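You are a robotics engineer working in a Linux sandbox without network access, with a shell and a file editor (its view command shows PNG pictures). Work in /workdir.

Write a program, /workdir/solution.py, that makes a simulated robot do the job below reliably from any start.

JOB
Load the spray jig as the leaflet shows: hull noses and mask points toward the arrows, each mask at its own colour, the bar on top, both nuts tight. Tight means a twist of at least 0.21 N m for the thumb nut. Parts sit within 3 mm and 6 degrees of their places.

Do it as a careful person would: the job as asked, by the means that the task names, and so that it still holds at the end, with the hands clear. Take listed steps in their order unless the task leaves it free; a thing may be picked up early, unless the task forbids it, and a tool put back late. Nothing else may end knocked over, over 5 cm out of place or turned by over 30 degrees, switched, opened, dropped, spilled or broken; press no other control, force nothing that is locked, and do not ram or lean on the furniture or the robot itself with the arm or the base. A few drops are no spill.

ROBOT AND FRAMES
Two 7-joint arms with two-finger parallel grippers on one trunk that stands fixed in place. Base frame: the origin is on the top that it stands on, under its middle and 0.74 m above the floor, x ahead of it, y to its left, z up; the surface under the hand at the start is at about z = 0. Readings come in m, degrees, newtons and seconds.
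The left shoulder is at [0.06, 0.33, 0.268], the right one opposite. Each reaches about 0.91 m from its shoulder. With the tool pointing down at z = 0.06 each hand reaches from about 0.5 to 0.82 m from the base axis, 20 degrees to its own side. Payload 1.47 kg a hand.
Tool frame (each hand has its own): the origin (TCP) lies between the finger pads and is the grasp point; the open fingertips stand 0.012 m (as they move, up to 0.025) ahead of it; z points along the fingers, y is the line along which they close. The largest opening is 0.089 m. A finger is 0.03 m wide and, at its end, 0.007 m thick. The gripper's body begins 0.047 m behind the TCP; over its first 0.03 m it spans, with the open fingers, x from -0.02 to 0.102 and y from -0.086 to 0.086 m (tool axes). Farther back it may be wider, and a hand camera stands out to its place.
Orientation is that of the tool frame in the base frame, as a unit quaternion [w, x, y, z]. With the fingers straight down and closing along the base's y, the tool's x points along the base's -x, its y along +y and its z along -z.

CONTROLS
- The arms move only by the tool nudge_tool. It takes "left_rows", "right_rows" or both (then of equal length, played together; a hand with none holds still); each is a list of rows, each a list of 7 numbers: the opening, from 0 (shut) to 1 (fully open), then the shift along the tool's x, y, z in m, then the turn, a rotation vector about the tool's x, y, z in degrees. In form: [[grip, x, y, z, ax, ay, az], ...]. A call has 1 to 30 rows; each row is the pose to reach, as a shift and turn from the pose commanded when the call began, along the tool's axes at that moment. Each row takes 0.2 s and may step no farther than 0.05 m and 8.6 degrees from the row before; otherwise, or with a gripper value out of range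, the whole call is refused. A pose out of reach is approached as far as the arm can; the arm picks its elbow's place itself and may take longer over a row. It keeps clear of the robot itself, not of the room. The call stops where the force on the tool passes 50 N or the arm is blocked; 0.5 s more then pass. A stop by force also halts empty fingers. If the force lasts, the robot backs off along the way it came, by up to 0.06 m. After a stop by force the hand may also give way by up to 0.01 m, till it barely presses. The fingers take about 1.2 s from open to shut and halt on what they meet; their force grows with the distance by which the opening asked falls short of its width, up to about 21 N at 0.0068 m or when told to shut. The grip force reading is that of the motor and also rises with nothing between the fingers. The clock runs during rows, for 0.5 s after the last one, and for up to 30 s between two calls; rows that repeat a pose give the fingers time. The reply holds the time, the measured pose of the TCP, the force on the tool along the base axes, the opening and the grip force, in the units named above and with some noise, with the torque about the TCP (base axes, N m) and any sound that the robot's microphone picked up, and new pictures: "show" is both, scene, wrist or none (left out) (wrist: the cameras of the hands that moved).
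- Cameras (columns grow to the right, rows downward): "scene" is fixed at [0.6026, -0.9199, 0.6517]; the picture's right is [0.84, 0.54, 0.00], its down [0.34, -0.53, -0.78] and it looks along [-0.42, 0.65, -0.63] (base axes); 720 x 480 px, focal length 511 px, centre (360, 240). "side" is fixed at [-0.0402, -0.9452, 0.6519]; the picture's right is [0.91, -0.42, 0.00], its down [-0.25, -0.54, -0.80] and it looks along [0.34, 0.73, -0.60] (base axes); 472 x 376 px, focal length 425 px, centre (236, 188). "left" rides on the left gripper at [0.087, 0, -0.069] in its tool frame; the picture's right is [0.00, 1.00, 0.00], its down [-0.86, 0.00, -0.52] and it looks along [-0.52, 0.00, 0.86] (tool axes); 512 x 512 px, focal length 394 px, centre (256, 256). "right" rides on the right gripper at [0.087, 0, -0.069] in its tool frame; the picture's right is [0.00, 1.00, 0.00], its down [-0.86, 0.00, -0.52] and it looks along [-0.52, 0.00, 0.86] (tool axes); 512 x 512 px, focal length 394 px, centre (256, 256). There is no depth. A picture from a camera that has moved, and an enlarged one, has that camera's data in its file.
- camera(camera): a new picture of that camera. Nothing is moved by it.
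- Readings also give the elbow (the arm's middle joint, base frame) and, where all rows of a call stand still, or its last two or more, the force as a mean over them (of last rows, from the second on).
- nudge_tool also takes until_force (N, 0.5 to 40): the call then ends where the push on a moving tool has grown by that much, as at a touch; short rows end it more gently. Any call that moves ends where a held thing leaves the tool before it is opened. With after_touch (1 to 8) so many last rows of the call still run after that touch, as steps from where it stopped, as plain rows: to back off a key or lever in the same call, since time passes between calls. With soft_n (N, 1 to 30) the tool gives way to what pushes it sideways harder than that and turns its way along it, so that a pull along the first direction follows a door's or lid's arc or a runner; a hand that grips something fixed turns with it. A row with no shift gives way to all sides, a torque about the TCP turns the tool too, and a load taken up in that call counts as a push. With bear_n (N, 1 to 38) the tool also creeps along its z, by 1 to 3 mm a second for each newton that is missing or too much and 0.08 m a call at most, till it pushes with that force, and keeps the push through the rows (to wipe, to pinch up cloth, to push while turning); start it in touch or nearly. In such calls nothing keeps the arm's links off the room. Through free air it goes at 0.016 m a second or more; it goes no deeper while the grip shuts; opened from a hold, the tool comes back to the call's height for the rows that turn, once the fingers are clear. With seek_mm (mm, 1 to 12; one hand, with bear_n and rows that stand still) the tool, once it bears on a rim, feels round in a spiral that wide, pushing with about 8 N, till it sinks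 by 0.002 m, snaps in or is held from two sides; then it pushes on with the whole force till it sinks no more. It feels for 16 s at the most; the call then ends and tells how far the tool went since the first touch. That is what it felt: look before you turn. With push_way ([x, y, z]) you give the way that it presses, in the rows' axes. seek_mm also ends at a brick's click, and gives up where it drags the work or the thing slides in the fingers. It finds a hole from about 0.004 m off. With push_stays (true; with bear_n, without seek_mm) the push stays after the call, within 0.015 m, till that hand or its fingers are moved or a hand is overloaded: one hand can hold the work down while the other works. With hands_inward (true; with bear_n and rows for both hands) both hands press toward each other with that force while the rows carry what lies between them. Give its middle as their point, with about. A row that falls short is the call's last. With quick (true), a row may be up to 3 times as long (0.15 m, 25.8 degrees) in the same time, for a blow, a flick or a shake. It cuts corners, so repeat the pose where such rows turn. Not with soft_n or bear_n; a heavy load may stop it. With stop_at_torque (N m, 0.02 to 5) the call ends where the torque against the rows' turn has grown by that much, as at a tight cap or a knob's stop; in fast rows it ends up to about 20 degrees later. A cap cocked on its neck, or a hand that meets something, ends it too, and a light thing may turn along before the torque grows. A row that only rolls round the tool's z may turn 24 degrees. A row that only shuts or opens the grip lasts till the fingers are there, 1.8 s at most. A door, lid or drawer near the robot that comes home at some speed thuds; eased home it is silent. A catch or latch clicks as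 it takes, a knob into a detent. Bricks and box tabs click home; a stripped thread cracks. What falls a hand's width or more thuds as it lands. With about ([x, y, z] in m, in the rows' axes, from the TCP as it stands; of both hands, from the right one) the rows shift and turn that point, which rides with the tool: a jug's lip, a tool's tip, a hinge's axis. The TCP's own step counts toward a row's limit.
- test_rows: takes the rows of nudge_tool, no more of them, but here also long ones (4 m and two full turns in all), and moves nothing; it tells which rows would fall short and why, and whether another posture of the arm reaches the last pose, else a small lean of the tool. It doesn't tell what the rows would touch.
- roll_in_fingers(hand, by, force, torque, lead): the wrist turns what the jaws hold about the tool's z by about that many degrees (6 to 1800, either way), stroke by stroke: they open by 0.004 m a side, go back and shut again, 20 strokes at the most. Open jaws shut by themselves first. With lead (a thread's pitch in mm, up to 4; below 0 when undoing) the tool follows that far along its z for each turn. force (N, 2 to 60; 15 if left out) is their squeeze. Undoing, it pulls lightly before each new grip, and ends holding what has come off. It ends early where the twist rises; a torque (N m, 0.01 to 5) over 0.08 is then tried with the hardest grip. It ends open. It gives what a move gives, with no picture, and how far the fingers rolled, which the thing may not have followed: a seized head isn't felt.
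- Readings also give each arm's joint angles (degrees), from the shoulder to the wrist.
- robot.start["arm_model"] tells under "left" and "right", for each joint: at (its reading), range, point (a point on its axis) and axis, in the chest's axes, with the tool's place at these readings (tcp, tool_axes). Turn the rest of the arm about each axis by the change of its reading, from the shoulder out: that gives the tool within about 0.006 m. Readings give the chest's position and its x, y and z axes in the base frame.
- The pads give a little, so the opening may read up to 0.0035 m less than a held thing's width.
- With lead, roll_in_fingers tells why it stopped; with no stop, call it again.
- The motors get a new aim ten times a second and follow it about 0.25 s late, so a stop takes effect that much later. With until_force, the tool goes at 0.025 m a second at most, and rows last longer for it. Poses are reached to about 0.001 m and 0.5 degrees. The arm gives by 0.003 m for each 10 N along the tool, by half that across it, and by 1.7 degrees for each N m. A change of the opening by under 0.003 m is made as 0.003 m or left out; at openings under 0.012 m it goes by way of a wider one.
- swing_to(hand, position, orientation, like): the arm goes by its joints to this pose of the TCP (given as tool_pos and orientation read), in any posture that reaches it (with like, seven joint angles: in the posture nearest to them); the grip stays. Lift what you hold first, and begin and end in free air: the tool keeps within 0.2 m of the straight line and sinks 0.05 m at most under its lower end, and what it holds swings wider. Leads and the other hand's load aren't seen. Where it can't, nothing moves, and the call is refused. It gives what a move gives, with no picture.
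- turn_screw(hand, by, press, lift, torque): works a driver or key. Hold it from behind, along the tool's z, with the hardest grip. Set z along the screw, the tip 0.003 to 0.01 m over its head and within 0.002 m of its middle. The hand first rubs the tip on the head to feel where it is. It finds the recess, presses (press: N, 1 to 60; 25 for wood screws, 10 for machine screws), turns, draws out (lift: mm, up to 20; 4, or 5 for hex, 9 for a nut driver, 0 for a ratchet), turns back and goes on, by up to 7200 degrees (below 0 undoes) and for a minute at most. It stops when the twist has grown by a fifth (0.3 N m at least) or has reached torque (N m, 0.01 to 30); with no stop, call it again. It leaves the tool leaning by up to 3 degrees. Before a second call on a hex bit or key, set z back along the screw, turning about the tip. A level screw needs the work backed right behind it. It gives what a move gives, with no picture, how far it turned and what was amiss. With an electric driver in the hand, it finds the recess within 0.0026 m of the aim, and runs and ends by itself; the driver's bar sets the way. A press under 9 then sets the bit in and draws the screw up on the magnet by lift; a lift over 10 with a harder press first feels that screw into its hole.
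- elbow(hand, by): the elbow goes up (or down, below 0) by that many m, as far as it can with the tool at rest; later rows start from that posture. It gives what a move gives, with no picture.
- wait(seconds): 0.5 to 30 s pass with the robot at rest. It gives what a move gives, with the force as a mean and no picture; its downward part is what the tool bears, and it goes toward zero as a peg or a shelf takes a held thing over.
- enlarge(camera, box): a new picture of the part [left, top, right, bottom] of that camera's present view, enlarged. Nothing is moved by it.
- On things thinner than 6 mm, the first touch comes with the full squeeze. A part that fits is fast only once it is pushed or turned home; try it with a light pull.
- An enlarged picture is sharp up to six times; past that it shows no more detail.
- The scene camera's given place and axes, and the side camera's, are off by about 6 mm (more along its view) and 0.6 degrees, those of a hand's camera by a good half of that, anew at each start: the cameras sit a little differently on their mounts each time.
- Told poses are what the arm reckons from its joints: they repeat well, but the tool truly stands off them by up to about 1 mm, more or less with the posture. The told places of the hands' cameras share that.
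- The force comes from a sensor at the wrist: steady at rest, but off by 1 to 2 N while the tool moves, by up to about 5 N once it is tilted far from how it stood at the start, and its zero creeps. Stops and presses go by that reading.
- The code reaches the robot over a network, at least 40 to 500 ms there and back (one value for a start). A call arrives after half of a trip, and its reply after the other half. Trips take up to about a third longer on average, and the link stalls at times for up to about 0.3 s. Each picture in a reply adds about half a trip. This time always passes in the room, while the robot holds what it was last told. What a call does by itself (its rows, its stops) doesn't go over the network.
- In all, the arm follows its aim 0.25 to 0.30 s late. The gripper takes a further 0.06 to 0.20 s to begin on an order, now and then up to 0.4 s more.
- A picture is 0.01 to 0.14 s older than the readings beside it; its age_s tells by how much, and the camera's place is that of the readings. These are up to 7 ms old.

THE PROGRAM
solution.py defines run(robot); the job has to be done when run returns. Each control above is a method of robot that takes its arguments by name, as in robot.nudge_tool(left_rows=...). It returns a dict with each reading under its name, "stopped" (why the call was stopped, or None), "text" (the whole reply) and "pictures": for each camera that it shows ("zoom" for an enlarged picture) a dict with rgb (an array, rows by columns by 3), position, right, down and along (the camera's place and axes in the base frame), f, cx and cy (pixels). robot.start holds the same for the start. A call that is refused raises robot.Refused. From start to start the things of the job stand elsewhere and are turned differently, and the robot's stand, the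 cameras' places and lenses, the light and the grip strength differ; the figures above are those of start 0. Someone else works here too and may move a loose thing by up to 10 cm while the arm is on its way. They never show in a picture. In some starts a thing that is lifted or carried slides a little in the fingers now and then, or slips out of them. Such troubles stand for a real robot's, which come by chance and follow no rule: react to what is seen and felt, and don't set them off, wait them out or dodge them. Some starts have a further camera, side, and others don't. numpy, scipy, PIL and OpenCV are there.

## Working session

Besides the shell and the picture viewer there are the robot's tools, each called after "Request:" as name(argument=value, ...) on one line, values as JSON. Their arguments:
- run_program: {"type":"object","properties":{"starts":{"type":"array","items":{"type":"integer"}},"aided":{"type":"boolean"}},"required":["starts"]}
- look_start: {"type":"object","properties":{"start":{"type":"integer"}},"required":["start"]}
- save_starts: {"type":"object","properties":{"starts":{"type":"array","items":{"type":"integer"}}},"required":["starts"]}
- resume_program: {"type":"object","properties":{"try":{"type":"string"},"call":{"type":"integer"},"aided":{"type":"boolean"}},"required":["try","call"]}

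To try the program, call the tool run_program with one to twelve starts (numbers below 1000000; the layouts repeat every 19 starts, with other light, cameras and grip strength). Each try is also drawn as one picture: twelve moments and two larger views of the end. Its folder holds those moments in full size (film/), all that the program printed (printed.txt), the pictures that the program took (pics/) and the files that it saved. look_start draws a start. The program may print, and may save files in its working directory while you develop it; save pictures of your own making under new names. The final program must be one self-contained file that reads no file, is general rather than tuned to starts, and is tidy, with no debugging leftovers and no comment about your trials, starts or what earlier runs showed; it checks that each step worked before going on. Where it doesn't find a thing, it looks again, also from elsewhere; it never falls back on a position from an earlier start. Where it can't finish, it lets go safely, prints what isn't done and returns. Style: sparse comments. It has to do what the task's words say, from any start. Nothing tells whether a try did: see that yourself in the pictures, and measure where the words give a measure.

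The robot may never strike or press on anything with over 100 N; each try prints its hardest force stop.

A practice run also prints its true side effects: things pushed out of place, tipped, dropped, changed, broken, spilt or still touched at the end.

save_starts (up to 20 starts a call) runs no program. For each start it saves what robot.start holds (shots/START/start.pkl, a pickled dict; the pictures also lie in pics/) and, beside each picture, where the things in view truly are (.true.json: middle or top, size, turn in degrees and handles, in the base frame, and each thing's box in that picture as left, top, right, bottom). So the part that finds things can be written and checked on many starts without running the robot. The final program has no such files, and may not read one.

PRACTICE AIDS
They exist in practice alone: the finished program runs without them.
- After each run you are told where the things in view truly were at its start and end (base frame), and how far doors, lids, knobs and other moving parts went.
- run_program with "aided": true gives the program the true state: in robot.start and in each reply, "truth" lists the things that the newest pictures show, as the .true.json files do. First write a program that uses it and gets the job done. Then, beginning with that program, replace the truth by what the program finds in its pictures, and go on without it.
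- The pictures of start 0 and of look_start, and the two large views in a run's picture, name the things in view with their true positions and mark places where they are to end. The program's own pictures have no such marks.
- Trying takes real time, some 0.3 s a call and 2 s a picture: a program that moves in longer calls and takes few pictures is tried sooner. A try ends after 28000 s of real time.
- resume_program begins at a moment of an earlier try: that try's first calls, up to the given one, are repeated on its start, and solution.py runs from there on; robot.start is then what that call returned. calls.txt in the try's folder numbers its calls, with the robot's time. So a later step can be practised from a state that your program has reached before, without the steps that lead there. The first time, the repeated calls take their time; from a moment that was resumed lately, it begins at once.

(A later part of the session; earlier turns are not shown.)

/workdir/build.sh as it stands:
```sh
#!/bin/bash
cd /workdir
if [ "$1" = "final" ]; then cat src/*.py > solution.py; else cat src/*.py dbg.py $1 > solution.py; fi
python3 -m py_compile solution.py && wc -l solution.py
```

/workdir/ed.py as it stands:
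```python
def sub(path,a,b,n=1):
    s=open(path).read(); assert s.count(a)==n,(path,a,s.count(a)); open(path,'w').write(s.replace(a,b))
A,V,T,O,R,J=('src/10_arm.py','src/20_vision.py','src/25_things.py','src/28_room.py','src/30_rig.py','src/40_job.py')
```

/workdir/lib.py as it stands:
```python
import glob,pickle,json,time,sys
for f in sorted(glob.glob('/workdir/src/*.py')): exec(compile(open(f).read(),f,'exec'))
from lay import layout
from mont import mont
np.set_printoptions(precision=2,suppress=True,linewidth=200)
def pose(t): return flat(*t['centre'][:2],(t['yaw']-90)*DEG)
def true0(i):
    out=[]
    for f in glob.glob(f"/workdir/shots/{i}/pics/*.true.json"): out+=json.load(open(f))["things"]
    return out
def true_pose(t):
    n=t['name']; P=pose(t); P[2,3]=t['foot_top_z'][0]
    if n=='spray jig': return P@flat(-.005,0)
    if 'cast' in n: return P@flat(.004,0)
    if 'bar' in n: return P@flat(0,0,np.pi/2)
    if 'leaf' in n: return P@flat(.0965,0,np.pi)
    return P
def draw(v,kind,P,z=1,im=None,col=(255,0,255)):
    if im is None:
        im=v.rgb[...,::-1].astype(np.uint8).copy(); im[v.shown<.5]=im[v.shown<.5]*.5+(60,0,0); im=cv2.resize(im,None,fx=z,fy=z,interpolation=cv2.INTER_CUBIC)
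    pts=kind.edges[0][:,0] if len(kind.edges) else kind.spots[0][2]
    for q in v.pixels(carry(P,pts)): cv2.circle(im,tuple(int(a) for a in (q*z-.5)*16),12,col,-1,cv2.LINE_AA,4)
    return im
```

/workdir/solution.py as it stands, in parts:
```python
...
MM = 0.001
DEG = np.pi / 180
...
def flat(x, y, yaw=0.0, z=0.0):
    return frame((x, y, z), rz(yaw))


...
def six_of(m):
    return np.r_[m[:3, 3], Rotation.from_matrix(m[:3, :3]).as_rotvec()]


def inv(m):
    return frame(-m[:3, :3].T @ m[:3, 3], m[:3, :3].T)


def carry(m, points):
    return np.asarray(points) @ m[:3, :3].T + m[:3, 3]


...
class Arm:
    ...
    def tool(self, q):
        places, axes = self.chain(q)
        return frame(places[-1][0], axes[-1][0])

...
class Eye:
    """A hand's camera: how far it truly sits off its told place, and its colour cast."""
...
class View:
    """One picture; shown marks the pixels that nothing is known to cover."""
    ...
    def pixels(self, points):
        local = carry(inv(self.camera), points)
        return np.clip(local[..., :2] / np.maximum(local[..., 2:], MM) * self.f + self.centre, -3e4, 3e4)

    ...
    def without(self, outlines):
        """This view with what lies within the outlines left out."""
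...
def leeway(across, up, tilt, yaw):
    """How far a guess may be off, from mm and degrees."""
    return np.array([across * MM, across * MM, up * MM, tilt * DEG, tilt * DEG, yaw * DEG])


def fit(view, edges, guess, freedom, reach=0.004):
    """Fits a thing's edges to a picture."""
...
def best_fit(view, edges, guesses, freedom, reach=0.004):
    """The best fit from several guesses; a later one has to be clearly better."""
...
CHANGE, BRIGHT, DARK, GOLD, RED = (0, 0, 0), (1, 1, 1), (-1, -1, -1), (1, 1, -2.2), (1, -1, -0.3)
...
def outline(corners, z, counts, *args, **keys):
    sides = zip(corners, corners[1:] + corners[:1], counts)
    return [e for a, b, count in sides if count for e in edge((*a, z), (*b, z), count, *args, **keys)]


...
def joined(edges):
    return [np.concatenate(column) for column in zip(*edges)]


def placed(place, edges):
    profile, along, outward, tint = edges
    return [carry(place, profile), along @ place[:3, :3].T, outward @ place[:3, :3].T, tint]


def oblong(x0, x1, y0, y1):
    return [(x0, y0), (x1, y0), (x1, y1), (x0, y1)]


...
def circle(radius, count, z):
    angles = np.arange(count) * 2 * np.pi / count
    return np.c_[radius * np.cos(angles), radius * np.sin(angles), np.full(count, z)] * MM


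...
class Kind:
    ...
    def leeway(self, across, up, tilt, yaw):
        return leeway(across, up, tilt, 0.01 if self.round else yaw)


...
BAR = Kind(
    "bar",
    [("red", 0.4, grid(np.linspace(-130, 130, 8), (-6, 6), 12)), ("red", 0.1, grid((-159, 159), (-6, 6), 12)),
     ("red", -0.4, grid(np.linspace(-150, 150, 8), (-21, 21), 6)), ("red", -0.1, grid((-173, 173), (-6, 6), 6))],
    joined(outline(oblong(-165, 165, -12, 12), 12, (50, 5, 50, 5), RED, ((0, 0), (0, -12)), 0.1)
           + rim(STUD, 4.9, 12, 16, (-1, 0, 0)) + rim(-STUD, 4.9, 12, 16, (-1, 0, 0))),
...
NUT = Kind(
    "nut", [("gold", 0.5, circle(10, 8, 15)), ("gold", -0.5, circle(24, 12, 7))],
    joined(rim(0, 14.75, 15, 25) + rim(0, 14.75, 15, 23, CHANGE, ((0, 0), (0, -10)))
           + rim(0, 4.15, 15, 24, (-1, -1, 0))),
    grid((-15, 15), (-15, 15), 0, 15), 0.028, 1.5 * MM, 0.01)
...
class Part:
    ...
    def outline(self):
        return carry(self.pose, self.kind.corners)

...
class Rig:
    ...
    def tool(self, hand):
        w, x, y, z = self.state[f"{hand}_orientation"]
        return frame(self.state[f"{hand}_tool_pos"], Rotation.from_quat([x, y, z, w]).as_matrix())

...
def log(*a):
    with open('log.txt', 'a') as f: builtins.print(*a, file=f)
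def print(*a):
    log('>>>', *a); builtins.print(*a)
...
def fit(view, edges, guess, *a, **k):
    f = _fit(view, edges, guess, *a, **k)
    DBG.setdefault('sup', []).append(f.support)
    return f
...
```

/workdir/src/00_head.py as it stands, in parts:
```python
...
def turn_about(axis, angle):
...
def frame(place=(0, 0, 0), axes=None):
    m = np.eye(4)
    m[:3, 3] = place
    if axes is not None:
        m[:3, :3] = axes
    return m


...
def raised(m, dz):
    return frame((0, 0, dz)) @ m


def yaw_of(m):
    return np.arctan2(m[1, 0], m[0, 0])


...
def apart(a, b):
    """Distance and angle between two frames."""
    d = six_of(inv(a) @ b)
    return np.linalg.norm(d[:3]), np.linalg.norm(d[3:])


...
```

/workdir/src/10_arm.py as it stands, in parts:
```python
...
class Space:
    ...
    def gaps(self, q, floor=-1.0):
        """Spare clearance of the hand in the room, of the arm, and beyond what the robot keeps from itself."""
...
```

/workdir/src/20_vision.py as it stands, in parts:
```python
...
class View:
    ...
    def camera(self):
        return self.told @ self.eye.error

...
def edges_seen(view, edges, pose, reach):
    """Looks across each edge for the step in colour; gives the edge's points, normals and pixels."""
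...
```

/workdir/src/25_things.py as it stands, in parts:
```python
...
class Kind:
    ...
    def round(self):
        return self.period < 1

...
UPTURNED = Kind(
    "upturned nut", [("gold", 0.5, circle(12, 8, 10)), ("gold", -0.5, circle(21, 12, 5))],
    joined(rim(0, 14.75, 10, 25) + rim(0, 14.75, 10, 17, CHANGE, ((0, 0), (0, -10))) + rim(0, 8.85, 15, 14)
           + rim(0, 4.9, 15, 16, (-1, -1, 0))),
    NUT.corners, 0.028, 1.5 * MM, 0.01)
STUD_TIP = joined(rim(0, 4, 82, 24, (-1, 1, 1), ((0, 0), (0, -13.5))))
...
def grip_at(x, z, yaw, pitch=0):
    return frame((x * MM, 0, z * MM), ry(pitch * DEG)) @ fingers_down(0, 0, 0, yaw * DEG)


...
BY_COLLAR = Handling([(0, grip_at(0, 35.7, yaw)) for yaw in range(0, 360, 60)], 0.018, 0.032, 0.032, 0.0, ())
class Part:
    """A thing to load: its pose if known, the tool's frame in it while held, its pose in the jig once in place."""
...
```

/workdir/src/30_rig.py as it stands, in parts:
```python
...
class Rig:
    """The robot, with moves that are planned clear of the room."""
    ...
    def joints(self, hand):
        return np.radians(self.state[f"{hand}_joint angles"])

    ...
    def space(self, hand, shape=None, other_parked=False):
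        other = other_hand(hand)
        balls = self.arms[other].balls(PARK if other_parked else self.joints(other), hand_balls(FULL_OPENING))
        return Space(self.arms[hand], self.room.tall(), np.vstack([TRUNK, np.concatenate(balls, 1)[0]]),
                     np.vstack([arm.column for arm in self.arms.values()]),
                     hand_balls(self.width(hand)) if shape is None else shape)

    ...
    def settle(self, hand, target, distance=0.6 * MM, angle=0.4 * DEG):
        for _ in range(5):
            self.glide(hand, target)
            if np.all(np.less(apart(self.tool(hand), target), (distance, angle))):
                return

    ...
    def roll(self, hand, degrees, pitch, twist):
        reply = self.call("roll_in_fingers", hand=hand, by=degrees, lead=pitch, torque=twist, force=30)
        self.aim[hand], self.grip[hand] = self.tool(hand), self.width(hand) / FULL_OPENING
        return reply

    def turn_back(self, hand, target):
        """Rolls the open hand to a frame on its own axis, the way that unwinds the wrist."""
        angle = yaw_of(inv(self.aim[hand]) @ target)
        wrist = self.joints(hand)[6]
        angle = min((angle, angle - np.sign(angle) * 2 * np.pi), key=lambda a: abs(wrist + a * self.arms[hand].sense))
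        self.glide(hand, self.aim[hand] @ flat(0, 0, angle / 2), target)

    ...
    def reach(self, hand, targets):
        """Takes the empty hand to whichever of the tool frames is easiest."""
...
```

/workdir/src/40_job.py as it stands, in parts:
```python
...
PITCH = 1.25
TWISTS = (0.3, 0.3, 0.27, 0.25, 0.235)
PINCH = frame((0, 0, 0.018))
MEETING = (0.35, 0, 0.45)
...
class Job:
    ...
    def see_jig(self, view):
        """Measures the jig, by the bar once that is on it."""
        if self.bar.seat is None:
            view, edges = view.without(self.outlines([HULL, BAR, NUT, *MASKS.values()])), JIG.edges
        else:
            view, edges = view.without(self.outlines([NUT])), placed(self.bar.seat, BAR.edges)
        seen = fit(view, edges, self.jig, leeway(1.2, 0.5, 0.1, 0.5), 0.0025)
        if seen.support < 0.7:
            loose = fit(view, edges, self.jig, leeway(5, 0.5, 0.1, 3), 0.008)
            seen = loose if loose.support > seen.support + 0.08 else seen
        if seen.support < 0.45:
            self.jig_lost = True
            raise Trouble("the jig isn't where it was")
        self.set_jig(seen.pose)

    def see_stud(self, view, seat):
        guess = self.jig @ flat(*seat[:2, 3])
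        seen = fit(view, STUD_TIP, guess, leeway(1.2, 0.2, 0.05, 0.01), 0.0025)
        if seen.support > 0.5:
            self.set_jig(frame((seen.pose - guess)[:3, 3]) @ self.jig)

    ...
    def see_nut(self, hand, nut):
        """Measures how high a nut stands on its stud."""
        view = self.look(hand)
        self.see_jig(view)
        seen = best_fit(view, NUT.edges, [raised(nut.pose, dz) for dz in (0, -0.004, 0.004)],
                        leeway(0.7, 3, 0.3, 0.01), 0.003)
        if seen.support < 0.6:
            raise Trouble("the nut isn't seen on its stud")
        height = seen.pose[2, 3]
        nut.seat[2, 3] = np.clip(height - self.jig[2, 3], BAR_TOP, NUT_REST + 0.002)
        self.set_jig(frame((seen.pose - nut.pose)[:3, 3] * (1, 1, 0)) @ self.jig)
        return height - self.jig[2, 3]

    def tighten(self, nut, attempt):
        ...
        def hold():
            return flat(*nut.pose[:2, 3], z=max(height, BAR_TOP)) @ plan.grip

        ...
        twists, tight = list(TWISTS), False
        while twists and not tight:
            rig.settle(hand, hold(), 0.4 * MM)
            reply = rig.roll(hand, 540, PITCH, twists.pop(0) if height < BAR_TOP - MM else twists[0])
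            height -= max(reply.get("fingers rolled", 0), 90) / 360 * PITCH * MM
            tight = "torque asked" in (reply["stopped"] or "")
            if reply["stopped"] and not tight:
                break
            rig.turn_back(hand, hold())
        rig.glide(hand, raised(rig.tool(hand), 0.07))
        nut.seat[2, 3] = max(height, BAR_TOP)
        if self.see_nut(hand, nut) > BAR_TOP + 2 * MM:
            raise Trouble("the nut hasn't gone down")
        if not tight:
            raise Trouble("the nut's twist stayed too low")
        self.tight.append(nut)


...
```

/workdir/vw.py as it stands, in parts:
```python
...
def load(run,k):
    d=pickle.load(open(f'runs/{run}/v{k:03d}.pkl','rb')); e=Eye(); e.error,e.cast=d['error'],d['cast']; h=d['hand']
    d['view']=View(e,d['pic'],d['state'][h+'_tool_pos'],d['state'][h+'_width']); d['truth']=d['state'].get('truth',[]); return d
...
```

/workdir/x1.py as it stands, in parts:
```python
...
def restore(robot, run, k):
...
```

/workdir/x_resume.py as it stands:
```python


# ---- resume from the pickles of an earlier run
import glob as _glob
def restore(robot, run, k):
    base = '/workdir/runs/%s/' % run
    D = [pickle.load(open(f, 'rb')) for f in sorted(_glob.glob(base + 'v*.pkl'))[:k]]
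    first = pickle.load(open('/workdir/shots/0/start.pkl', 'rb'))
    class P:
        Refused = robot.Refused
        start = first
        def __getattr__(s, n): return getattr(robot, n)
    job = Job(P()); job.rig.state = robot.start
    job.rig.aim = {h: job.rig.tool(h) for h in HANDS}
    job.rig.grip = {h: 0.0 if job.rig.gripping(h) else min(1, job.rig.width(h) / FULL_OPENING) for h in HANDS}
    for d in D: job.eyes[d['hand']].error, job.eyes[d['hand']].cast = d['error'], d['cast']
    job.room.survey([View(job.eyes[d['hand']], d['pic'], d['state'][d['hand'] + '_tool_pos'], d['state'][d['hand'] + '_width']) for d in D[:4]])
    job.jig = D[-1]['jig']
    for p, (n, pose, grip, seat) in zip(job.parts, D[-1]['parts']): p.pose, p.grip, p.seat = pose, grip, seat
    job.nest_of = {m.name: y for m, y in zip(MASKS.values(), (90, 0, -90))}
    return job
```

View /workdir/v/a.png

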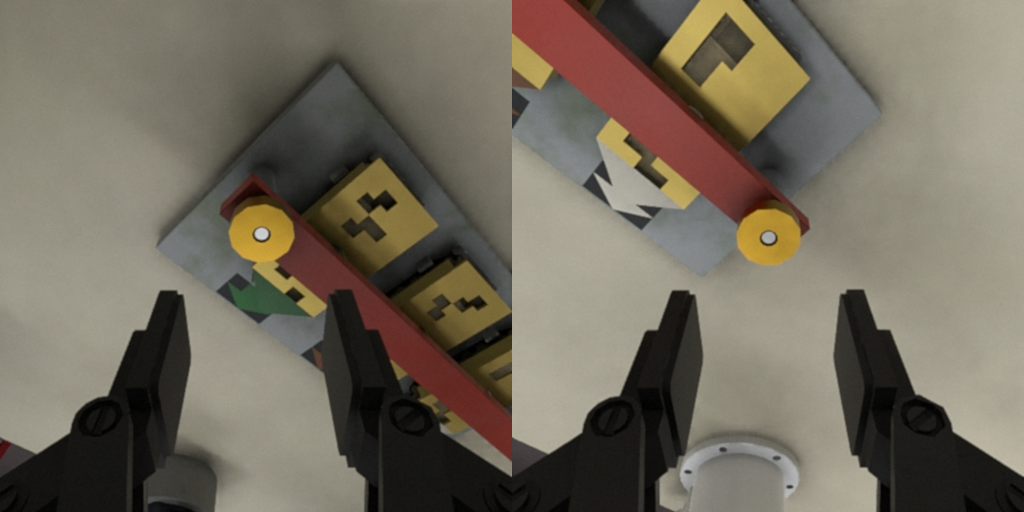

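```bash
cd /workdir && cat vw.py; ./build.sh final; cat > t34.py <<'E'
from solution import *
import pickle
np.set_printoptions(precision=2,suppress=True)
d=pickle.load(open('runs/028_start86/v073.pkl','rb'))
eye=Eye(); eye.error,eye.cast=d['error'],d['cast']; h=d['hand']
v=View(eye,d['pic'],d['state'][h+'_tool_pos'],d['state'][h+'_width'])
print(six_of(d['error'])*[1e3,1e3,1e3,57,57,57])
parts=d['parts']; seat=parts[0][3]; jig=d['jig']
print(seat, jig)
v2=v.without([carry(p[1],NUT.corners) for p in parts[-2:]])
edges=placed(seat,BAR.edges)
for lw,r in ((leeway(1.2,.5,.1,.5),.0025),(leeway(5,.5,.1,3),.008),(leeway(5,.5,.1,3),.005),(leeway(5,2,.1,3),.008)):
    f=fit(v2,edges,jig,lw,r); print(f.support, six_of(inv(jig)@f.pose)*[1e3,1e3,1e3,57,57,57])
    if r==.008 and lw[2]<.001: keep=f
im=cv2.resize(d['pic']['rgb'],None,fx=2,fy=2)
for pose,c in ((jig,(0,255,0)),(keep.pose,(0,255,255))):
    for p in v.pixels(carry(pose,edges[0][:,0])): cv2.circle(im,(int(p[0]*2),int(p[1]*2)),1,c,-1)
cv2.imwrite('v/a.png',im[300:,300:,::-1])
E
python3 t34.py
```

```text
from lib import *
def load(run,k):
    d=pickle.load(open(f'runs/{run}/v{k:03d}.pkl','rb')); e=Eye(); e.error,e.cast=d['error'],d['cast']; h=d['hand']
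    d['view']=View(e,d['pic'],d['state'][h+'_tool_pos'],d['state'][h+'_width']); d['truth']=d['state'].get('truth',[]); return d
def held(d):
    p=d['view'].tool[:3,3]
    return min((t for t in d['truth'] if 'jig' not in t['name']),key=lambda t:np.linalg.norm(np.array(t['centre'])-p))
if __name__=='__main__':
    for k in range(int(sys.argv[2]),int(sys.argv[3])+1):
        d=load(sys.argv[1],k); t=held(d); v=d['view']; h=d['hand']
        print(k,t['name'][-8:],'in tool',carry(inv(v.tool),t['centre'])/MM,'foot/top',np.array(t['foot_top_z'])/MM,'yaw',round(wrap(t['yaw']*DEG-yaw_of(v.tool))/DEG,1),'w',d['state'][h+'_width'],{k:x for k,x in t.items() if k not in('name','centre','yaw','foot_top_z','box','size')})
1721 solution.py
[ 0.34  2.94 -7.05 -0.25 -0.15 -0.1 ]
[[ 0.    1.    0.    0.  ]
 [-1.    0.    0.    0.  ]
 [ 0.    0.    1.    0.06]
 [ 0.    0.    0.    1.  ]] [[-1.    0.01  0.    0.32]
 [-0.01 -1.    0.    0.03]
 [ 0.    0.    1.   -0.  ]
 [ 0.    0.    0.    1.  ]]
0.37333333333333335 [ 0.2   0.48  0.03 -0.    0.   -0.23]
0.44871794871794873 [-0.97  0.48 -0.03  0.   -0.   -1.16]
0.44871794871794873 [-0.97  0.48 -0.03  0.   -0.   -1.16]
0.45 [-0.91  0.6  -0.47  0.   -0.   -1.14]
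```

View /workdir/v/a.png

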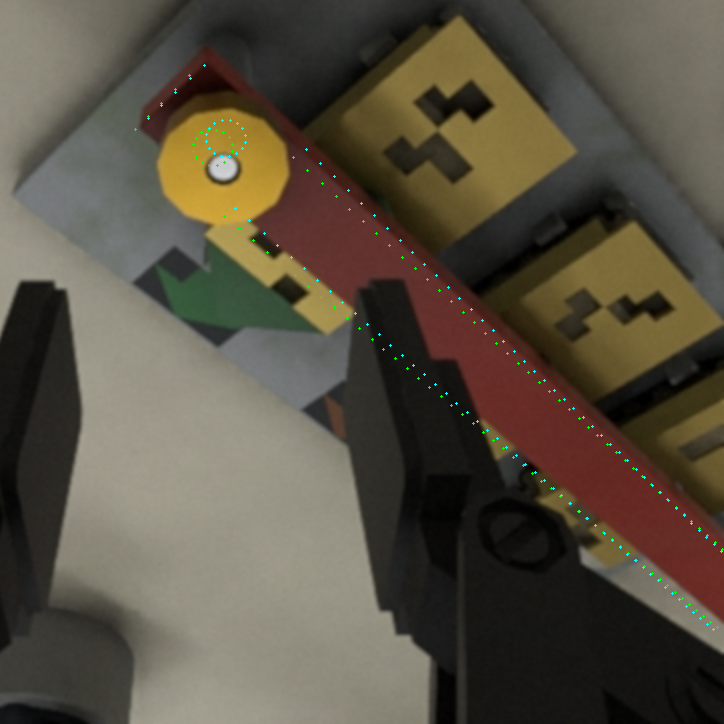

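```bash
cd /workdir && cat >> t34.py <<'E'
im=cv2.resize((d['pic']['rgb']*(0.5+0.5*v2.shown[...,None])*1.6).clip(0,255).astype(np.uint8),None,fx=3,fy=3)
pts,nrm,found,shown=edges_seen(v2,edges,keep.pose,2.0)
px=v.pixels(carry(keep.pose,pts)); miss=((px-found)*nrm).sum(1)
print(len(pts),shown,miss)
for p,m in zip(px,miss): cv2.circle(im,(int(p[0]*3),int(p[1]*3)),2,(0,255,0) if abs(m)<1 else (255,255,0),-1)
cv2.imwrite('v/a.png',im[500:1450,600:,::-1])
E
python3 t34.py | tail -8
```

```text
0.44871794871794873 [-0.97  0.48 -0.03  0.   -0.   -1.16]
0.45 [-0.91  0.6  -0.47  0.   -0.   -1.14]
62 78 [-0.59 -0.6  -0.04 -0.06 -0.01 -0.02  0.45  0.75  0.4   0.81  1.    1.
  1.4   1.5   1.3   1.5   1.5   1.5   1.5   1.5   1.5   1.5  -2.   -2.
 -1.   -1.16 -1.5  -1.   -0.73 -0.44 -0.08 -0.31  0.13  0.9   0.1   0.07
  0.22  0.2   0.86  1.    1.   -0.36 -0.42  0.03  0.2   0.43 -1.5  -1.5
  0.08  0.29  0.51  0.68  0.83  2.5   2.5   2.5   2.5   2.5   2.5   2.5
  2.5   2.5 ]
```

View /workdir/v/a.png

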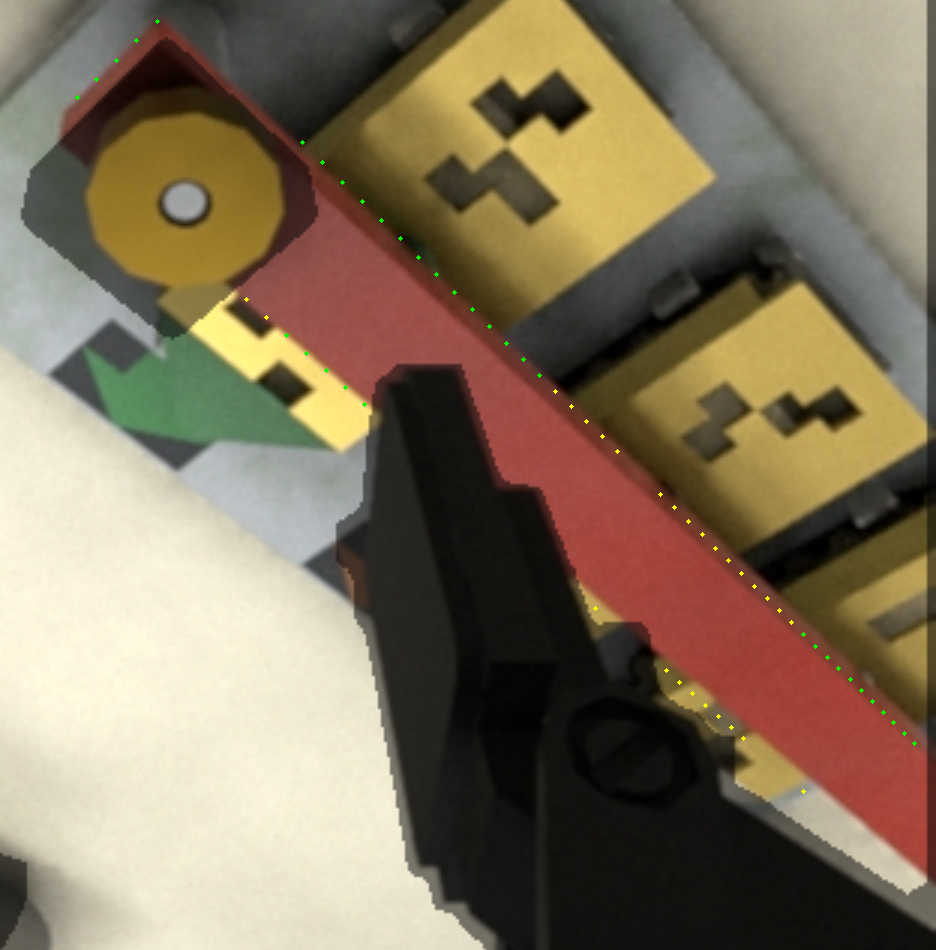

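```bash
cd /workdir && cat > t35.py <<'E'
from solution import *
import pickle,glob,re
np.set_printoptions(precision=1,suppress=True)
rng=np.random.default_rng(0)
PLATE_RIM=joined(outline(oblong(-72.5, 82.7, -163.7, 163.7), 14.2, (16, 32, 16, 32), CHANGE,((0, 0), (1, -1.5), (1, -14)), 0.04))
res={k:[] for k in 'abc'}
for run in sorted(glob.glob('runs/028_start*')):
    L=open(run+'/log.txt').read()
    ks=sorted({int(k) for k in re.findall(r'v(\d+) see_jig',L)})
    for k in ks:
        d=pickle.load(open(run+'/v%03d.pkl'%k,'rb'))
        parts=d['parts']; seat=parts[0][3]
        if seat is None: continue
        t=[t for t in d['state']['truth'] if t['name']=='spray jig']
        if not t: continue
        true=flat(*t[0]['centre'][:2],(t[0]['yaw']-90)*DEG)@flat(-.005,0)
        eye=Eye(); eye.error,eye.cast=d['error'],d['cast']; h=d['hand']
        v=View(eye,d['pic'],d['state'][h+'_tool_pos'],d['state'][h+'_width'])
        v2=v.without([carry(p[1],NUT.corners) for p in parts[-2:] if p[1] is not None])
        edges=placed(seat,BAR.edges)
        for rep in range(3):
            jig=d['jig']@flat(*rng.normal(size=2)*.002,rng.normal()*.7*DEG)
            near=np.array([0,np.sign(carry(inv(true),v.tool[:3,3])[1])*.148,0])
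            for name in 'abc':
                seen=fit(v2,edges,jig,leeway(1.2,.5,.1,.5),.0025)
                if seen.support<(.7 if name!='c' else .8):
                    g=[jig] if name=='a' else [jig@flat(x*MM,0,yaw*DEG) for x,yaw in ((0,0),(3,0),(-3,0),(0,1),(0,-1))]
                    loose=best_fit(v2,edges,g,leeway(5,.5,.1,3),.008 if name=='a' else .005)
                    seen=loose if loose.support>seen.support+.08 else seen
                res[name].append((seen.support,np.linalg.norm((carry(seen.pose,near)-carry(true,near))[:2])/MM))
for k,r in res.items():
    r=np.array(r); print(k,len(r),'support pct',np.percentile(r[:,0],[0,2,5,10,50])*100,'err',np.percentile(r[:,1],[50,90,95,99,100]))
E
export OMP_NUM_THREADS=1; python3 t35.py
```

```text
a 228 support pct [ 0.  44.7 54.5 62.7 91.8] err [1.3 3.5 4.  5.8 7.8]
b 228 support pct [47.1 56.8 62.5 68.9 92.1] err [1.3 3.3 3.6 5.1 7.8]
c 228 support pct [47.1 56.8 62.5 68.9 92.1] err [1.3 3.3 3.6 5.1 7.8]
```

```bash
cd /workdir && python3 - <<'E'
s=open('t35.py').read()
s=s.replace("res={k:[] for k in 'abc'}","res={k:[] for k in 'abde'}").replace("for name in 'abc':","for name in 'abde':\n                edges=placed(seat,BAR.edges) if name in 'ab' else [np.concatenate(c) for c in zip(placed(seat,BAR.edges),PLATE_RIM)]")
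s=s.replace("if name=='a' else [jig@","if name in 'ad' else [jig@").replace(".008 if name=='a'",".008 if name in 'ad'")
s=s.replace("for rep in range(3):","for rep in range(4):").replace("jig=d['jig']@flat(*rng.normal(size=2)*.002,rng.normal()*.7*DEG)","jig=d['jig']@flat(*rng.normal(size=2)*.002*(rep>0),rng.normal()*.7*DEG*(rep>0))")
s+='''
for k,r in res.items():
    r=np.array(r)[::4]; print(k,len(r),'support pct',np.percentile(r[:,0],[0,2,5,10,50])*100,'err',np.percentile(r[:,1],[50,90,95,99,100]))
'''
open('t35.py','w').write(s)
E
export OMP_NUM_THREADS=1; python3 t35.py
```

```text
a 304 support pct [36.  53.4 59.5 65.6 92.9] err [1.2 3.  3.7 5.1 8.6]
b 304 support pct [53.3 59.3 64.  69.6 93.2] err [1.2 2.9 3.6 5.  8.6]
d 304 support pct [16.6 50.8 57.2 63.8 79.1] err [1.  3.1 3.7 6.3 7.5]
e 304 support pct [46.5 56.  60.7 67.8 79.1] err [1.  3.1 3.6 4.6 7.5]
a 76 support pct [37.3 57.8 64.6 68.5 95.2] err [0.8 1.4 1.5 2.2 2.7]
b 76 support pct [53.3 62.1 66.5 69.2 95.2] err [0.8 1.4 1.5 1.8 2.1]
d 76 support pct [55.6 58.4 62.4 67.4 79.8] err [0.7 1.4 1.5 2.2 2.7]
e 76 support pct [54.  58.4 63.6 69.  79.8] err [0.8 1.4 2.  3.  3.3]
```

```bash
cd /workdir && python3 - <<'E'
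from ed import *
sub(J,'''            loose = fit(view, edges, self.jig, leeway(5, 0.5, 0.1, 3), 0.008)
''','''            guesses = [self.jig @ flat(x * MM, 0, yaw * DEG) for x, yaw in ((0, 0), (4, 0), (-4, 0), (0, 1), (0, -1))]
            loose = best_fit(view, edges, guesses, leeway(5, 0.5, 0.1, 3), 0.006)
''')
sub(J,'''        seen = fit(view, STUD_TIP, guess, leeway(1.2, 0.2, 0.05, 0.01), 0.0025)
''','''        seen = best_fit(view, STUD_TIP, [guess @ flat(0, y * MM) for y in (0, -4, 4)],
                        leeway(1.2, 0.2, 0.05, 0.01), 0.0025)
''')
sub(J,'''        seen = best_fit(view, NUT.edges, [raised(nut.pose, dz) for dz in (0, -0.004, 0.004)],
                        leeway(0.7, 3, 0.3, 0.01), 0.003)
''','''        guesses = [frame(self.jig[:3, :3] @ (0, y * MM, z * MM)) @ nut.pose for y in (0, -5, 5) for z in (0, -4, 4)]
        seen = best_fit(view, NUT.edges, guesses, leeway(0.7, 3, 0.3, 0.01), 0.003)
''')
sub(J,'''            rig.turn_back(hand, hold())
        rig.glide''','''            rig.turn_back(hand, hold())
        if tight:
            # A last pull, at which the fingers slip round the nut.
            rig.settle(hand, hold(), 0.4 * MM)
            rig.roll(hand, 120, PITCH, LAST_TWIST)
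        rig.glide''')
sub(J,'''TWISTS = (0.3, 0.3, 0.27, 0.25, 0.235)
''','''TWISTS, LAST_TWIST = (0.3, 0.3, 0.27, 0.25, 0.235), 0.42
''')
E
ls runs/028_start85/v08[89].pkl runs/028_start85/v090.pkl
cat x_resume.py > x1.py && cat >> x1.py <<'E'
_swing = Rig.swing
def swing(self, hand, q):
    try: _swing(self, hand, q)
    finally: print('swing', hand, np.degrees(q), '->', np.degrees(self.joints(hand)), 'miss %.1f mm' % (apart(self.tool(hand), self.arms[hand].tool(q))[0] / MM), self.tool(hand)[:3, 3] / MM)
Rig.swing = swing
def run(robot):
    job = restore(robot, '028_start85', 89); rig = job.rig
    up = Part(UPTURNED, BY_COLLAR); up.grip = grip_at(0, 35.7, 60); giver = 'right'
    offered = frame(MEETING, turn_about(0, -np.sign(rig.arms[giver].shoulder[1]) * 90 * DEG))
    print(np.degrees(rig.joints(giver)))
    try: rig.reach(giver, [offered @ flat(0, 0, yaw * DEG) @ up.grip for yaw in (0, 90, 180, 270)])
    except Trouble as t: print(t)
E
./build.sh x1.py
```

```text
runs/028_start85/v088.pkl
runs/028_start85/v089.pkl
runs/028_start85/v090.pkl
1845 solution.py
```

Request:
resume_program(try="028_start85", call=374, aided=true)

```text
start 85: the program ran to its end; ended at 653 s after 7 calls; force stops 0; side effects: jig nut1 is still touched; picture: runs/032_start85/film.png
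truly, at the start (base frame, m): spray jig middle [0.212, -0.02, 0.041], turned -90.0 degrees; plain sand casting middle [0.06, 0.168, 0.011], turned -71.0 degrees; green spray mask middle [0.151, -0.488, 0.015], turned -169.0 degrees; plain sand casting middle [0.188, 0.277, 0.011], turned -11.0 degrees; brown spray mask middle [0.18, -0.237, 0.015], turned -87.0 degrees; plain sand casting middle [0.215, 0.472, 0.011], turned -18.0 degrees; white spray mask middle [0.22, -0.375, 0.015], turned -89.0 degrees; clamp bar middle [0.333, -0.037, 0.006], turned -92.0 degrees; thumb nut middle [0.406, 0.294, 0.008], turned 173.0 degrees; thumb nut middle [0.278, -0.306, 0.008], turned -120.0 degrees; spray jig leaflet middle [0.478, 0.02, 0.133], turned -89.0 degrees; white paint jar middle [0.556, -0.49, 0.036], turned -74.0 degrees; brown paint jar middle [0.568, -0.415, 0.036], turned -88.0 degrees; green paint jar middle [0.556, -0.34, 0.036], turned -102.0 degrees
truly, at the end (base frame, m): spray jig middle [0.212, -0.02, 0.041], turned -90.0 degrees; plain sand casting middle [0.22, -0.02, 0.025], turned -90.0 degrees; green spray mask middle [0.216, 0.071, 0.042], turned -90.0 degrees; plain sand casting middle [0.22, 0.071, 0.025], turned -90.0 degrees; brown spray mask middle [0.216, -0.021, 0.042], turned -90.0 degrees; plain sand casting middle [0.221, -0.11, 0.025], turned -90.0 degrees; white spray mask middle [0.216, -0.109, 0.042], turned -90.0 degrees; clamp bar middle [0.217, -0.02, 0.063], turned -90.0 degrees; thumb nut middle [0.406, 0.294, 0.008], turned 173.0 degrees; thumb nut middle [0.35, -0.008, 0.449], turned -1.0 degrees; spray jig leaflet middle [0.49, 0.006, 0.133], turned -92.0 degrees
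[ 17.6 -32.7  -6.3 161.6  -3.8  50.9 -45.3]
swing right [ 99.4 -79.  -55.2 154.   16.5  12.4 -40. ] -> [ 66.8 -47.1 -37.  147.   77.9  44.9 -80.7] miss 0.7 mm [350.5 -35.4 450.4]
swing right [ 76.6 -47.5 -41.9 140.   61.5  56.2 -48.4] -> [ 75.1 -46.5 -41.3 139.9  62.6  57.4 -49.2] miss 0.5 mm [300.2 -20.2 475.2]
swing right [ 99.4 -79.  -55.2 154.   16.5  12.4 -40. ] -> [ 73.6 -51.6 -40.6 147.7  74.2  38.8 -79.5] miss 0.4 mm [350.  -36.1 450.1]
swing right [ 75.1 -58.7 -65.3 147.5  47.3  25.1 -73.6] -> [ 75.3 -58.8 -65.3 147.5  47.4  24.9 -73.7] miss 0.9 mm [ 484.2 -173.4  343. ]
swing right [ 99.4 -79.  -55.2 154.   16.5  12.4 -40. ] -> [ 66.7 -47.3 -37.  147.3  78.2  44.8 -81.3] miss 0.7 mm [350.3 -36.2 450.3]
swing right [ 89.7 -74.  -75.  149.7  14.5  23.8 -36.5] -> [ 89.7 -73.4 -74.9 149.6  15.6  24.1 -37.5] miss 0.8 mm [ 442.2 -109.1  317.9]
swing right [ 99.4 -79.  -55.2 154.   16.5  12.4 -40. ] -> [ 99.6 -79.1 -55.4 154.   16.1  12.4 -39.8] miss 0.5 mm [350.5 -35.6 449.9]
```

```bash
cd /workdir && cat > moved.py <<'E'
import pickle,glob,sys,numpy as np
for d in sorted(sum((glob.glob('runs/%s_start*'%p) for p in sys.argv[1:]),[])):
    last={}; out=[]
    for f in sorted(glob.glob(d+'/v*.pkl')):
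        x=pickle.load(open(f,'rb'))
        for t in x['state'].get('truth') or []:
            if 'jar' in t['name'] or 'leaflet' in t['name'] or t['name']=='spray jig':
                c=np.r_[t['centre'],t['yaw']*.002]
                if t['name'] in last and np.abs(c-last[t['name']][0]).max()>.0021: out.append('%s %s(#%d)->%s(#%d) %s'%(t['name'],last[t['name']][1],last[t['name']][2],f[-8:-4],x['n'],np.round((c-last[t['name']][0])*1e3)))
                last[t['name']]=(c,f[-8:-4],x['n'])
    print(d[5:],out)
E
python3 moved.py 022 024 028
```

```text
022_start59 []
022_start65 []
022_start66 ['spray jig leaflet v020(#71)->v021(#80) [14. -1.  0.  6.]']
024_start57 []
024_start58 []
024_start60 ['spray jig leaflet v020(#70)->v021(#76) [11.  3.  0.  2.]']
024_start61 []
024_start68 []
024_start69 []
024_start70 []
024_start71 []
024_start72 []
024_start73 []
024_start74 []
024_start75 []
028_start78 []
028_start81 []
028_start82 []
028_start83 []
028_start85 ['spray jig leaflet v026(#95)->v036(#135) [ 12. -14.   0.  -6.]']
028_start86 []
028_start90 []
028_start93 []
```

```bash
cd /workdir && grep -n -B14 -A4 "v021 " runs/022_start66/log.txt | head -40| cut -c1-170; echo ====; grep -n -B14 -A4 "v021 " runs/024_start60/log.txt | head -40| cut -c1-170; echo ====; sed -n '14,62p' runs/028_start85/log.txt | cut -c1-170
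```

```text
10-      v017 see_held hull 0.91/1 moved [-0.8 -0.  -0.6] [ 0.  -0.4 -0.2] err [ 0.  -0.2  0.3] [-0.  -0.4  0.2]
11-#57 t=115 convey right hull 
12-#58 t=118 insert right hull 
13-      v018 see_held hull 0.93/1 moved [-0. -0.  0.] [ 0. -0.  0.] err [ 0.3 -1.2  0.5] [-0.1 -0.   0. ]
14-      v018 see_jig jig 0.76/1 moved [ 0.5 -0.2 -0.2] [ 0.   0.  -0.1] err [ 0.7 -0.8 -0.2] [ 0.   0.  -0.2]
15-      v019 see_held hull 0.94/1 moved [0.  0.  0.1] [-0.  -0.1  0. ] err [-0.2 -0.2  0.3] [ 0.2 -0.2 -0.1]
16-   #68 t=132 nudge_tool: stopped in row 11 (right hand): touch
17-   #68 feel -> 4.5 mm (0.0s)
18-      v020 see_jig jig 0.87/1 moved [-0.2  0.3  0. ] [0. 0. 0.] err [ 0.5 -0.5 -0.1] [ 0.   0.  -0.1]
19-      v020 check_seat hull 0.94/2 moved [0.3 0.  0.3] [ 0.1  0.  -0.1] err [-0.3 -0.7  0.1] [ 0.1  0.  -0.2]
20-#71 t=136 load  {'attempt': 0}
21-#71 t=136 plan hull 
22-   #71 plan -> left 16.0 grip [-14.    0.   31.8] yaw 0 goal 0 (3.0s)
23-#71 t=136 take hull 
24:      v021 see_loose hull 0.87/3 moved [2.3 2.7 0. ] [0.  0.  2.7] err [-0.3  0.   0. ] [ 0.  0. -1.]
25-   #87 feel -> 0.3 mm (0.0s)
26-      v023 see_held hull 0.92/2 moved [-0.5 -0.1 -0.1] [-0.   1.4 -0. ] err [ 0.1 -0.1 -0.1] [ 0.1  1.4 -0.3]
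27-#91 t=172 convey left hull 
28-#93 t=176 insert left hull 
====
10-      v017 see_held hull 0.96/1 moved [ 0.1  0.2 -0.6] [-0.1 -0.7  0.1] err [ 0.7 -0.1 -0.4] [-0.1 -0.7 -0.4]
11-#55 t=111 convey left hull 
12-#57 t=115 insert left hull 
13-      v018 see_held hull 0.92/1 moved [-0.4  0.   0.3] [-0.   0.8 -0.1] err [ 0.4 -0.9  1. ] [-0.1  0.9  0.3]
14-      v018 see_jig jig 0.95/1 moved [-0.  -1.   0.1] [ 0.   0.  -0.2] err [-0.2 -1.2  0.1] [0. 0. 0.]
15-      v019 see_held hull 0.94/1 moved [ 0.5 -0.  -0.6] [-0.  -1.3  0. ] err [ 1.  -0.8  0.1] [ 0.  -0.9  0.2]
16-   #67 t=127 nudge_tool: stopped in row 10 (left hand): touch
17-   #67 feel -> 4.3 mm (0.0s)
18-      v020 see_jig jig 0.96/1 moved [0.2 0.  0. ] [0. 0. 0.] err [ 0.  -1.2  0.1] [0. 0. 0.]
19-      v020 check_seat hull 0.96/2 moved [-0.5 -0.3  0.1] [0.  0.  0.2] err [ 0.3 -0.6  0.2] [0.  0.  0.3]
20-#70 t=130 load  {'attempt': 0}
21-#70 t=130 plan hull 
22-   #70 plan -> left 8.6 grip [-14.    0.   34.8] yaw 180 goal 0 (2.5s)
23-#70 t=130 take hull 
24:      v021 see_loose hull 0.91/1 moved [1.  1.1 0. ] [ 0.  -0.  -4.1] err [ 0.8 -0.4  0. ] [ 0.  -0.  -0.7]
25-   #80 feel -> -0.1 mm (0.0s)
26-      v023 see_held hull 0.91/1 moved [ 0.1 -0.1 -0.1] [ 0.1 -0.2  0.1] err [ 0.2  0.2 -0.3] [ 0.1 -0.2  0.3]
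27-#84 t=155 convey left hull 
28-#85 t=157 insert left hull 
====
      v018 see_jig jig 0.96/1 moved [ 0.3 -0.1  0.2] [0.  0.  0.2] err [ 0.5 -0.1  0.2] [0.  0.  0.1]
      v019 see_held hull 0.94/1 moved [ 0.1 -0.  -0.2] [-0.  -0.4  0.1] err [ 0.2 -0.3  0.4] [-0.2 -0.5  0.5]
   #62 t=123 nudge_tool: stopped in row 10 (right hand): touch
   #62 feel -> 4.3 mm (0.0s)
      v020 see_jig jig 0.92/1 moved [-0.2  0.3 -0.3] [ 0.   0.  -0.2] err [ 0.2  0.3 -0.1] [ 0.   0.  -0.1]
      v020 check_seat hull 1.00/2 moved [-0.  0. -0.] [ 0.1 -0.1 -0.3] err [-0.3 -0.   0.2] [ 0.1 -0.1 -0.2]
#65 t=127 load  {'attempt': 0}
#65 t=127 plan hull 
   #65 plan -> left 16.3 grip [ 0.   0.  34.8] yaw 0 goal 0 (4.0s)
#65 t=127 take hull 
      v021 see_loose hull 0.86/3 moved [ 1.2 -1.1  0. ] [-0.  -0.  -4.2] err [-0.1  0.2  0. ] [-0. -0.  0.]
   #77 feel -> 0.6 mm (0.0s)
      v023 see_held hull 0.89/1 moved [-0.   0.   0.1] [ 0.  -0.2  0. ] err [0.3 0.1 0.2] [-0.  -0.3 -0.1]
#81 t=160 convey left hull 
#82 t=163 insert left hull 
      v024 see_held hull 0.89/4 moved [-1.5 -0.  -6.6] [-0.  -0.5 -0.1] err [-1.3 -0.   0.9] [-0.  -0.9 -0.2]
      v024 see_jig jig 0.91/1 moved [-0.6 -0.4  0.2] [0.  0.  0.2] err [-0.3 -0.1  0.1] [0.  0.  0.1]
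      v025 see_held hull 0.90/1 moved [-0.   0.   0.1] [ 0.   0.2 -0.1] err [-1.9  0.2  0.6] [-0.1 -0.2 -0.2]
   #92 t=176 nudge_tool: stopped in row 10 (left hand): touch
   #92 feel -> 4.0 mm (0.0s)
      v026 see_jig jig 0.90/1 moved [-0.   0.1  0.2] [ 0.  0. -0.] err [-0.4  0.   0.3] [0.  0.  0.1]
      v026 check_seat hull 0.90/2 moved [ 1.4  0.5 -0. ] [0.  0.  0.3] err [0.  0.3 0.1] [0.  0.  0.4]
#95 t=180 load  {'attempt': 0}
#95 t=180 plan hull 
   #95 plan -> left 10.7 grip [-30.    0.   33.5] yaw 0 goal 0 (1.3s)
#95 t=180 take hull 
      v027 see_loose hull 0.87/3 moved [-0.5  0.9  0. ] [-0.   0.  -4.8] err [ 0.2 -0.8  0. ] [-0.   0.  -0.8]
      v028 see_loose hull 0.00/1  
>>> load: the hull isn't where it was
#102 t=192 load  {'attempt': 1}
#102 t=192 find  
#113 t=212 plan hull 
   #113 plan -> left 11.3 grip [14.   0.  33.5] yaw 0 goal 0 (1.0s)
#113 t=212 take hull 
      v033 see_loose hull 0.81/3 moved [-0.2 -0.4  0. ] [ 0.  -0.   3.7] err [ 0.2 -1.1  0. ] [ 0.  -0.   2.5]
   #123 feel -> -0.1 mm (0.0s)
      v035 see_held hull 0.93/1 moved [-0.  -0.1 -0.2] [-0.   0.3  0.2] err [-0.5 -0.6 -0. ] [-0.4  0.4  0.5]
#130 t=246 convey left hull 
#133 t=252 insert left hull 
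      v036 see_held hull 0.89/1 moved [-0.  -0.   0.1] [0.  0.2 0.1] err [-0.3 -0.3  0. ] [-0.1  0.2  0.3]
      v036 see_jig jig 0.96/1 moved [ 0.1 -0.1 -0.2] [ 0.   0.  -0.1] err [-0.2 -0.1  0.1] [0.  0.  0.1]
      v037 see_held hull 0.85/12 moved [0. 0. 0.] [-0.  -0.1  0.1] err [-0.7 -0.4  0. ] [-0.  -0.3 -0.1]
   #143 t=266 nudge_tool: stopped in row 10 (left hand): touch
   #143 feel -> 3.6 mm (0.0s)
      v038 see_jig jig 0.96/1 moved [-0.1 -0.1  0. ] [0.  0.  0.1] err [-0.4 -0.2  0.1] [0.  0.  0.1]
      v038 check_seat hull 0.96/2 moved [-0.1  0.2 -0.3] [-0.2 -0.3  0.3] err [-0.4  0.1 -0.2] [-0.2 -0.3  0.4]
#146 t=270 load  {'attempt': 0}
#146 t=270 plan brown mask 
   #146 plan -> left 2.9 grip [ 0.   0.  39.3] yaw 180 goal 0 (0.3s)
```

```bash
cd /workdir && sed -n '68,77p' runs/024_start60/calls.txt; echo; sed -n '69,81p' runs/022_start66/calls.txt; echo;  sed -n '93,135p' runs/028_start85/calls.txt | tr '\n' ';'
cat x_resume.py > x1.py && cat >> x1.py <<'E'
def leaf(rig):
    r = rig.robot.camera(camera='scene')
    return [(t['centre'], t['yaw']) for t in r['truth'] if 'leaflet' in t['name']]
_swing = Rig.swing
def swing(self, hand, q):
    a = self.joints(hand); sp = self.space(hand)
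    g = sp.gaps(np.linspace(a, q, 30)).min(1) / MM
    try: _swing(self, hand, q)
    finally: print('swing', hand, np.degrees(a), np.degrees(q), '->', np.degrees(self.joints(hand)), 'gaps', g, self.tool(hand)[:3, 3] / MM, leaf(self))
Rig.swing = swing
def run(robot):
    job = restore(robot, '024_start60', 20); rig = job.rig
    for p in job.hulls:
        if p.pose is not None and p.pose[2, 3] > .01: p.seat = inv(job.jig) @ p.pose
    print(job.room.leaflet[:3, 3] / MM, yaw_of(job.room.leaflet) / DEG, leaf(rig))
    def stop(*a): raise KeyError
    Job.see_loose = stop
    try: job.load(job.hulls, 0)
    except KeyError: pass
E
./build.sh x1.py
```

```text
68 128.2 s nudge_tool
69 129.7 s nudge_tool
70 130.5 s nudge_tool
71 134.0 s nudge_tool
72 136.0 s swing_to
73 138.0 s swing_to
74 140.3 s swing_to
75 142.7 s swing_to
76 143.5 s nudge_tool
77 145.4 s nudge_tool

69 133.2 s nudge_tool
70 134.8 s nudge_tool
71 135.8 s nudge_tool
72 140.8 s swing_to
73 143.5 s swing_to
74 145.1 s nudge_tool
75 147.1 s swing_to
76 149.3 s swing_to
77 151.6 s swing_to
78 153.5 s swing_to
79 155.0 s swing_to
80 155.9 s nudge_tool
81 157.9 s nudge_tool

93 177.3 s nudge_tool;94 178.9 s nudge_tool;95 179.8 s nudge_tool;96 182.3 s nudge_tool;97 184.4 s swing_to;98 186.3 s swing_to;99 187.2 s nudge_tool;100 189.3 s nudge_tool;101 190.2 s nudge_tool;102 192.4 s nudge_tool;103 194.5 s swing_to;104 197.2 s swing_to;105 199.5 s swing_to;106 202.0 s nudge_tool;107 202.9 s nudge_tool;108 205.1 s nudge_tool;109 206.0 s nudge_tool;110 208.4 s nudge_tool;111 209.3 s nudge_tool;112 211.5 s nudge_tool;113 212.4 s nudge_tool;114 222.3 s nudge_tool;115 224.7 s swing_to;116 227.0 s swing_to;117 227.9 s nudge_tool;118 230.0 s nudge_tool;119 230.9 s nudge_tool;120 232.1 s nudge_tool;121 233.2 s nudge_tool;122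 234.3 s nudge_tool;123 236.6 s nudge_tool;124 237.7 s nudge_tool;125 238.9 s nudge_tool;126 240.0 s nudge_tool;127 241.1 s nudge_tool;128 243.2 s nudge_tool;129 245.1 s nudge_tool;130 246.0 s nudge_tool;131 248.6 s swing_to;132 251.1 s swing_to;133 252.3 s swing_to;134 253.4 s nudge_tool;135 254.3 s nudge_tool;1852 solution.py
```

Request:
resume_program(try="024_start60", call=70, aided=true)

```text
start 60: the program ran to its end; ended at 141 s after 9 calls; force stops 0; side effects: none; picture: runs/033_start60/film.png
truly, at the start (base frame, m): spray jig middle [0.262, 0.13, 0.041], turned -90.0 degrees; plain sand casting middle [0.261, 0.406, 0.011], turned -144.0 degrees; green spray mask middle [0.406, -0.322, 0.015], turned 51.0 degrees; brown spray mask middle [0.196, -0.11, 0.015], turned -82.0 degrees; plain sand casting middle [0.396, 0.508, 0.011], turned -14.0 degrees; white spray mask middle [0.308, -0.2, 0.015], turned 91.0 degrees; clamp bar middle [0.391, 0.13, 0.006], turned -90.0 degrees; thumb nut middle [0.385, 0.417, 0.008], turned 173.0 degrees; thumb nut middle [0.413, -0.083, 0.008], turned -18.0 degrees; spray jig leaflet middle [0.524, 0.189, 0.133], turned -88.0 degrees; green paint jar middle [0.606, -0.19, 0.036], turned -102.0 degrees; brown paint jar middle [0.618, -0.265, 0.036], turned -88.0 degrees; white paint jar middle [0.606, -0.34, 0.036], turned -74.0 degrees
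truly, at the end (base frame, m): spray jig middle [0.262, 0.13, 0.041], turned -90.0 degrees; plain sand casting middle [0.261, 0.406, 0.011], turned -144.0 degrees; green spray mask middle [0.406, -0.322, 0.015], turned 51.0 degrees; plain sand casting middle [0.272, 0.131, 0.025], turned -90.0 degrees; brown spray mask middle [0.196, -0.11, 0.015], turned -82.0 degrees; plain sand casting middle [0.396, 0.508, 0.011], turned -14.0 degrees; white spray mask middle [0.308, -0.2, 0.015], turned 91.0 degrees; clamp bar middle [0.391, 0.13, 0.006], turned -90.0 degrees; thumb nut middle [0.385, 0.417, 0.008], turned 173.0 degrees; thumb nut middle [0.413, -0.083, 0.008], turned -18.0 degrees; spray jig leaflet middle [0.524, 0.189, 0.133], turned -88.0 degrees
[419.4 193.1   0. ] -0.07540188409506196 [([0.524, 0.189, 0.133], -88.0)]
swing left [ 117.2   44.4  -99.6  136.1 -129.9  -63.3  -13.4] [127.   20.8 -95.5 143.  -97.1 -36.  -33.7] -> [127.1  20.9 -95.6 142.9 -97.3 -36.  -33.4] gaps [128.6 116.3  36.6] [310.8 -20.2 140.5] [([0.524, 0.189, 0.133], -88.0)]
swing left [127.1  20.9 -95.6 142.9 -97.3 -36.  -33.4] [ 46.5   3.9  -4.6 126.6 -23.2  15.  -35.3] -> [ 48.2   3.9  -6.3 126.5 -23.1  15.2 -35.4] gaps [ 48.2 109.5 124.2] [493.1 -63.1 232.8] [([0.524, 0.189, 0.133], -88.0)]
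swing left [ 48.2   3.9  -6.3 126.5 -23.1  15.2 -35.4] [ -1.4 -37.8  -2.9 164.1 -17.9  65.6 -45. ] -> [ -1.2 -37.9  -3.3 164.1 -18.1  65.7 -45. ] gaps [15.6 86.8 79.7] [268.4 399.6 139.9] [([0.524, 0.189, 0.133], -88.0)]
```

```bash
cd /workdir && cat > solution.py <<'E'
def run(robot):
    s = robot.start
    print(s['left_joint angles'], s['left_tool_pos'], s['left_contact_force'])
    r = robot.camera(camera='scene')
    print([(t['centre'], t['yaw']) for t in r['truth'] if 'leaflet' in t['name']])
E
```

```text
(no output)
```

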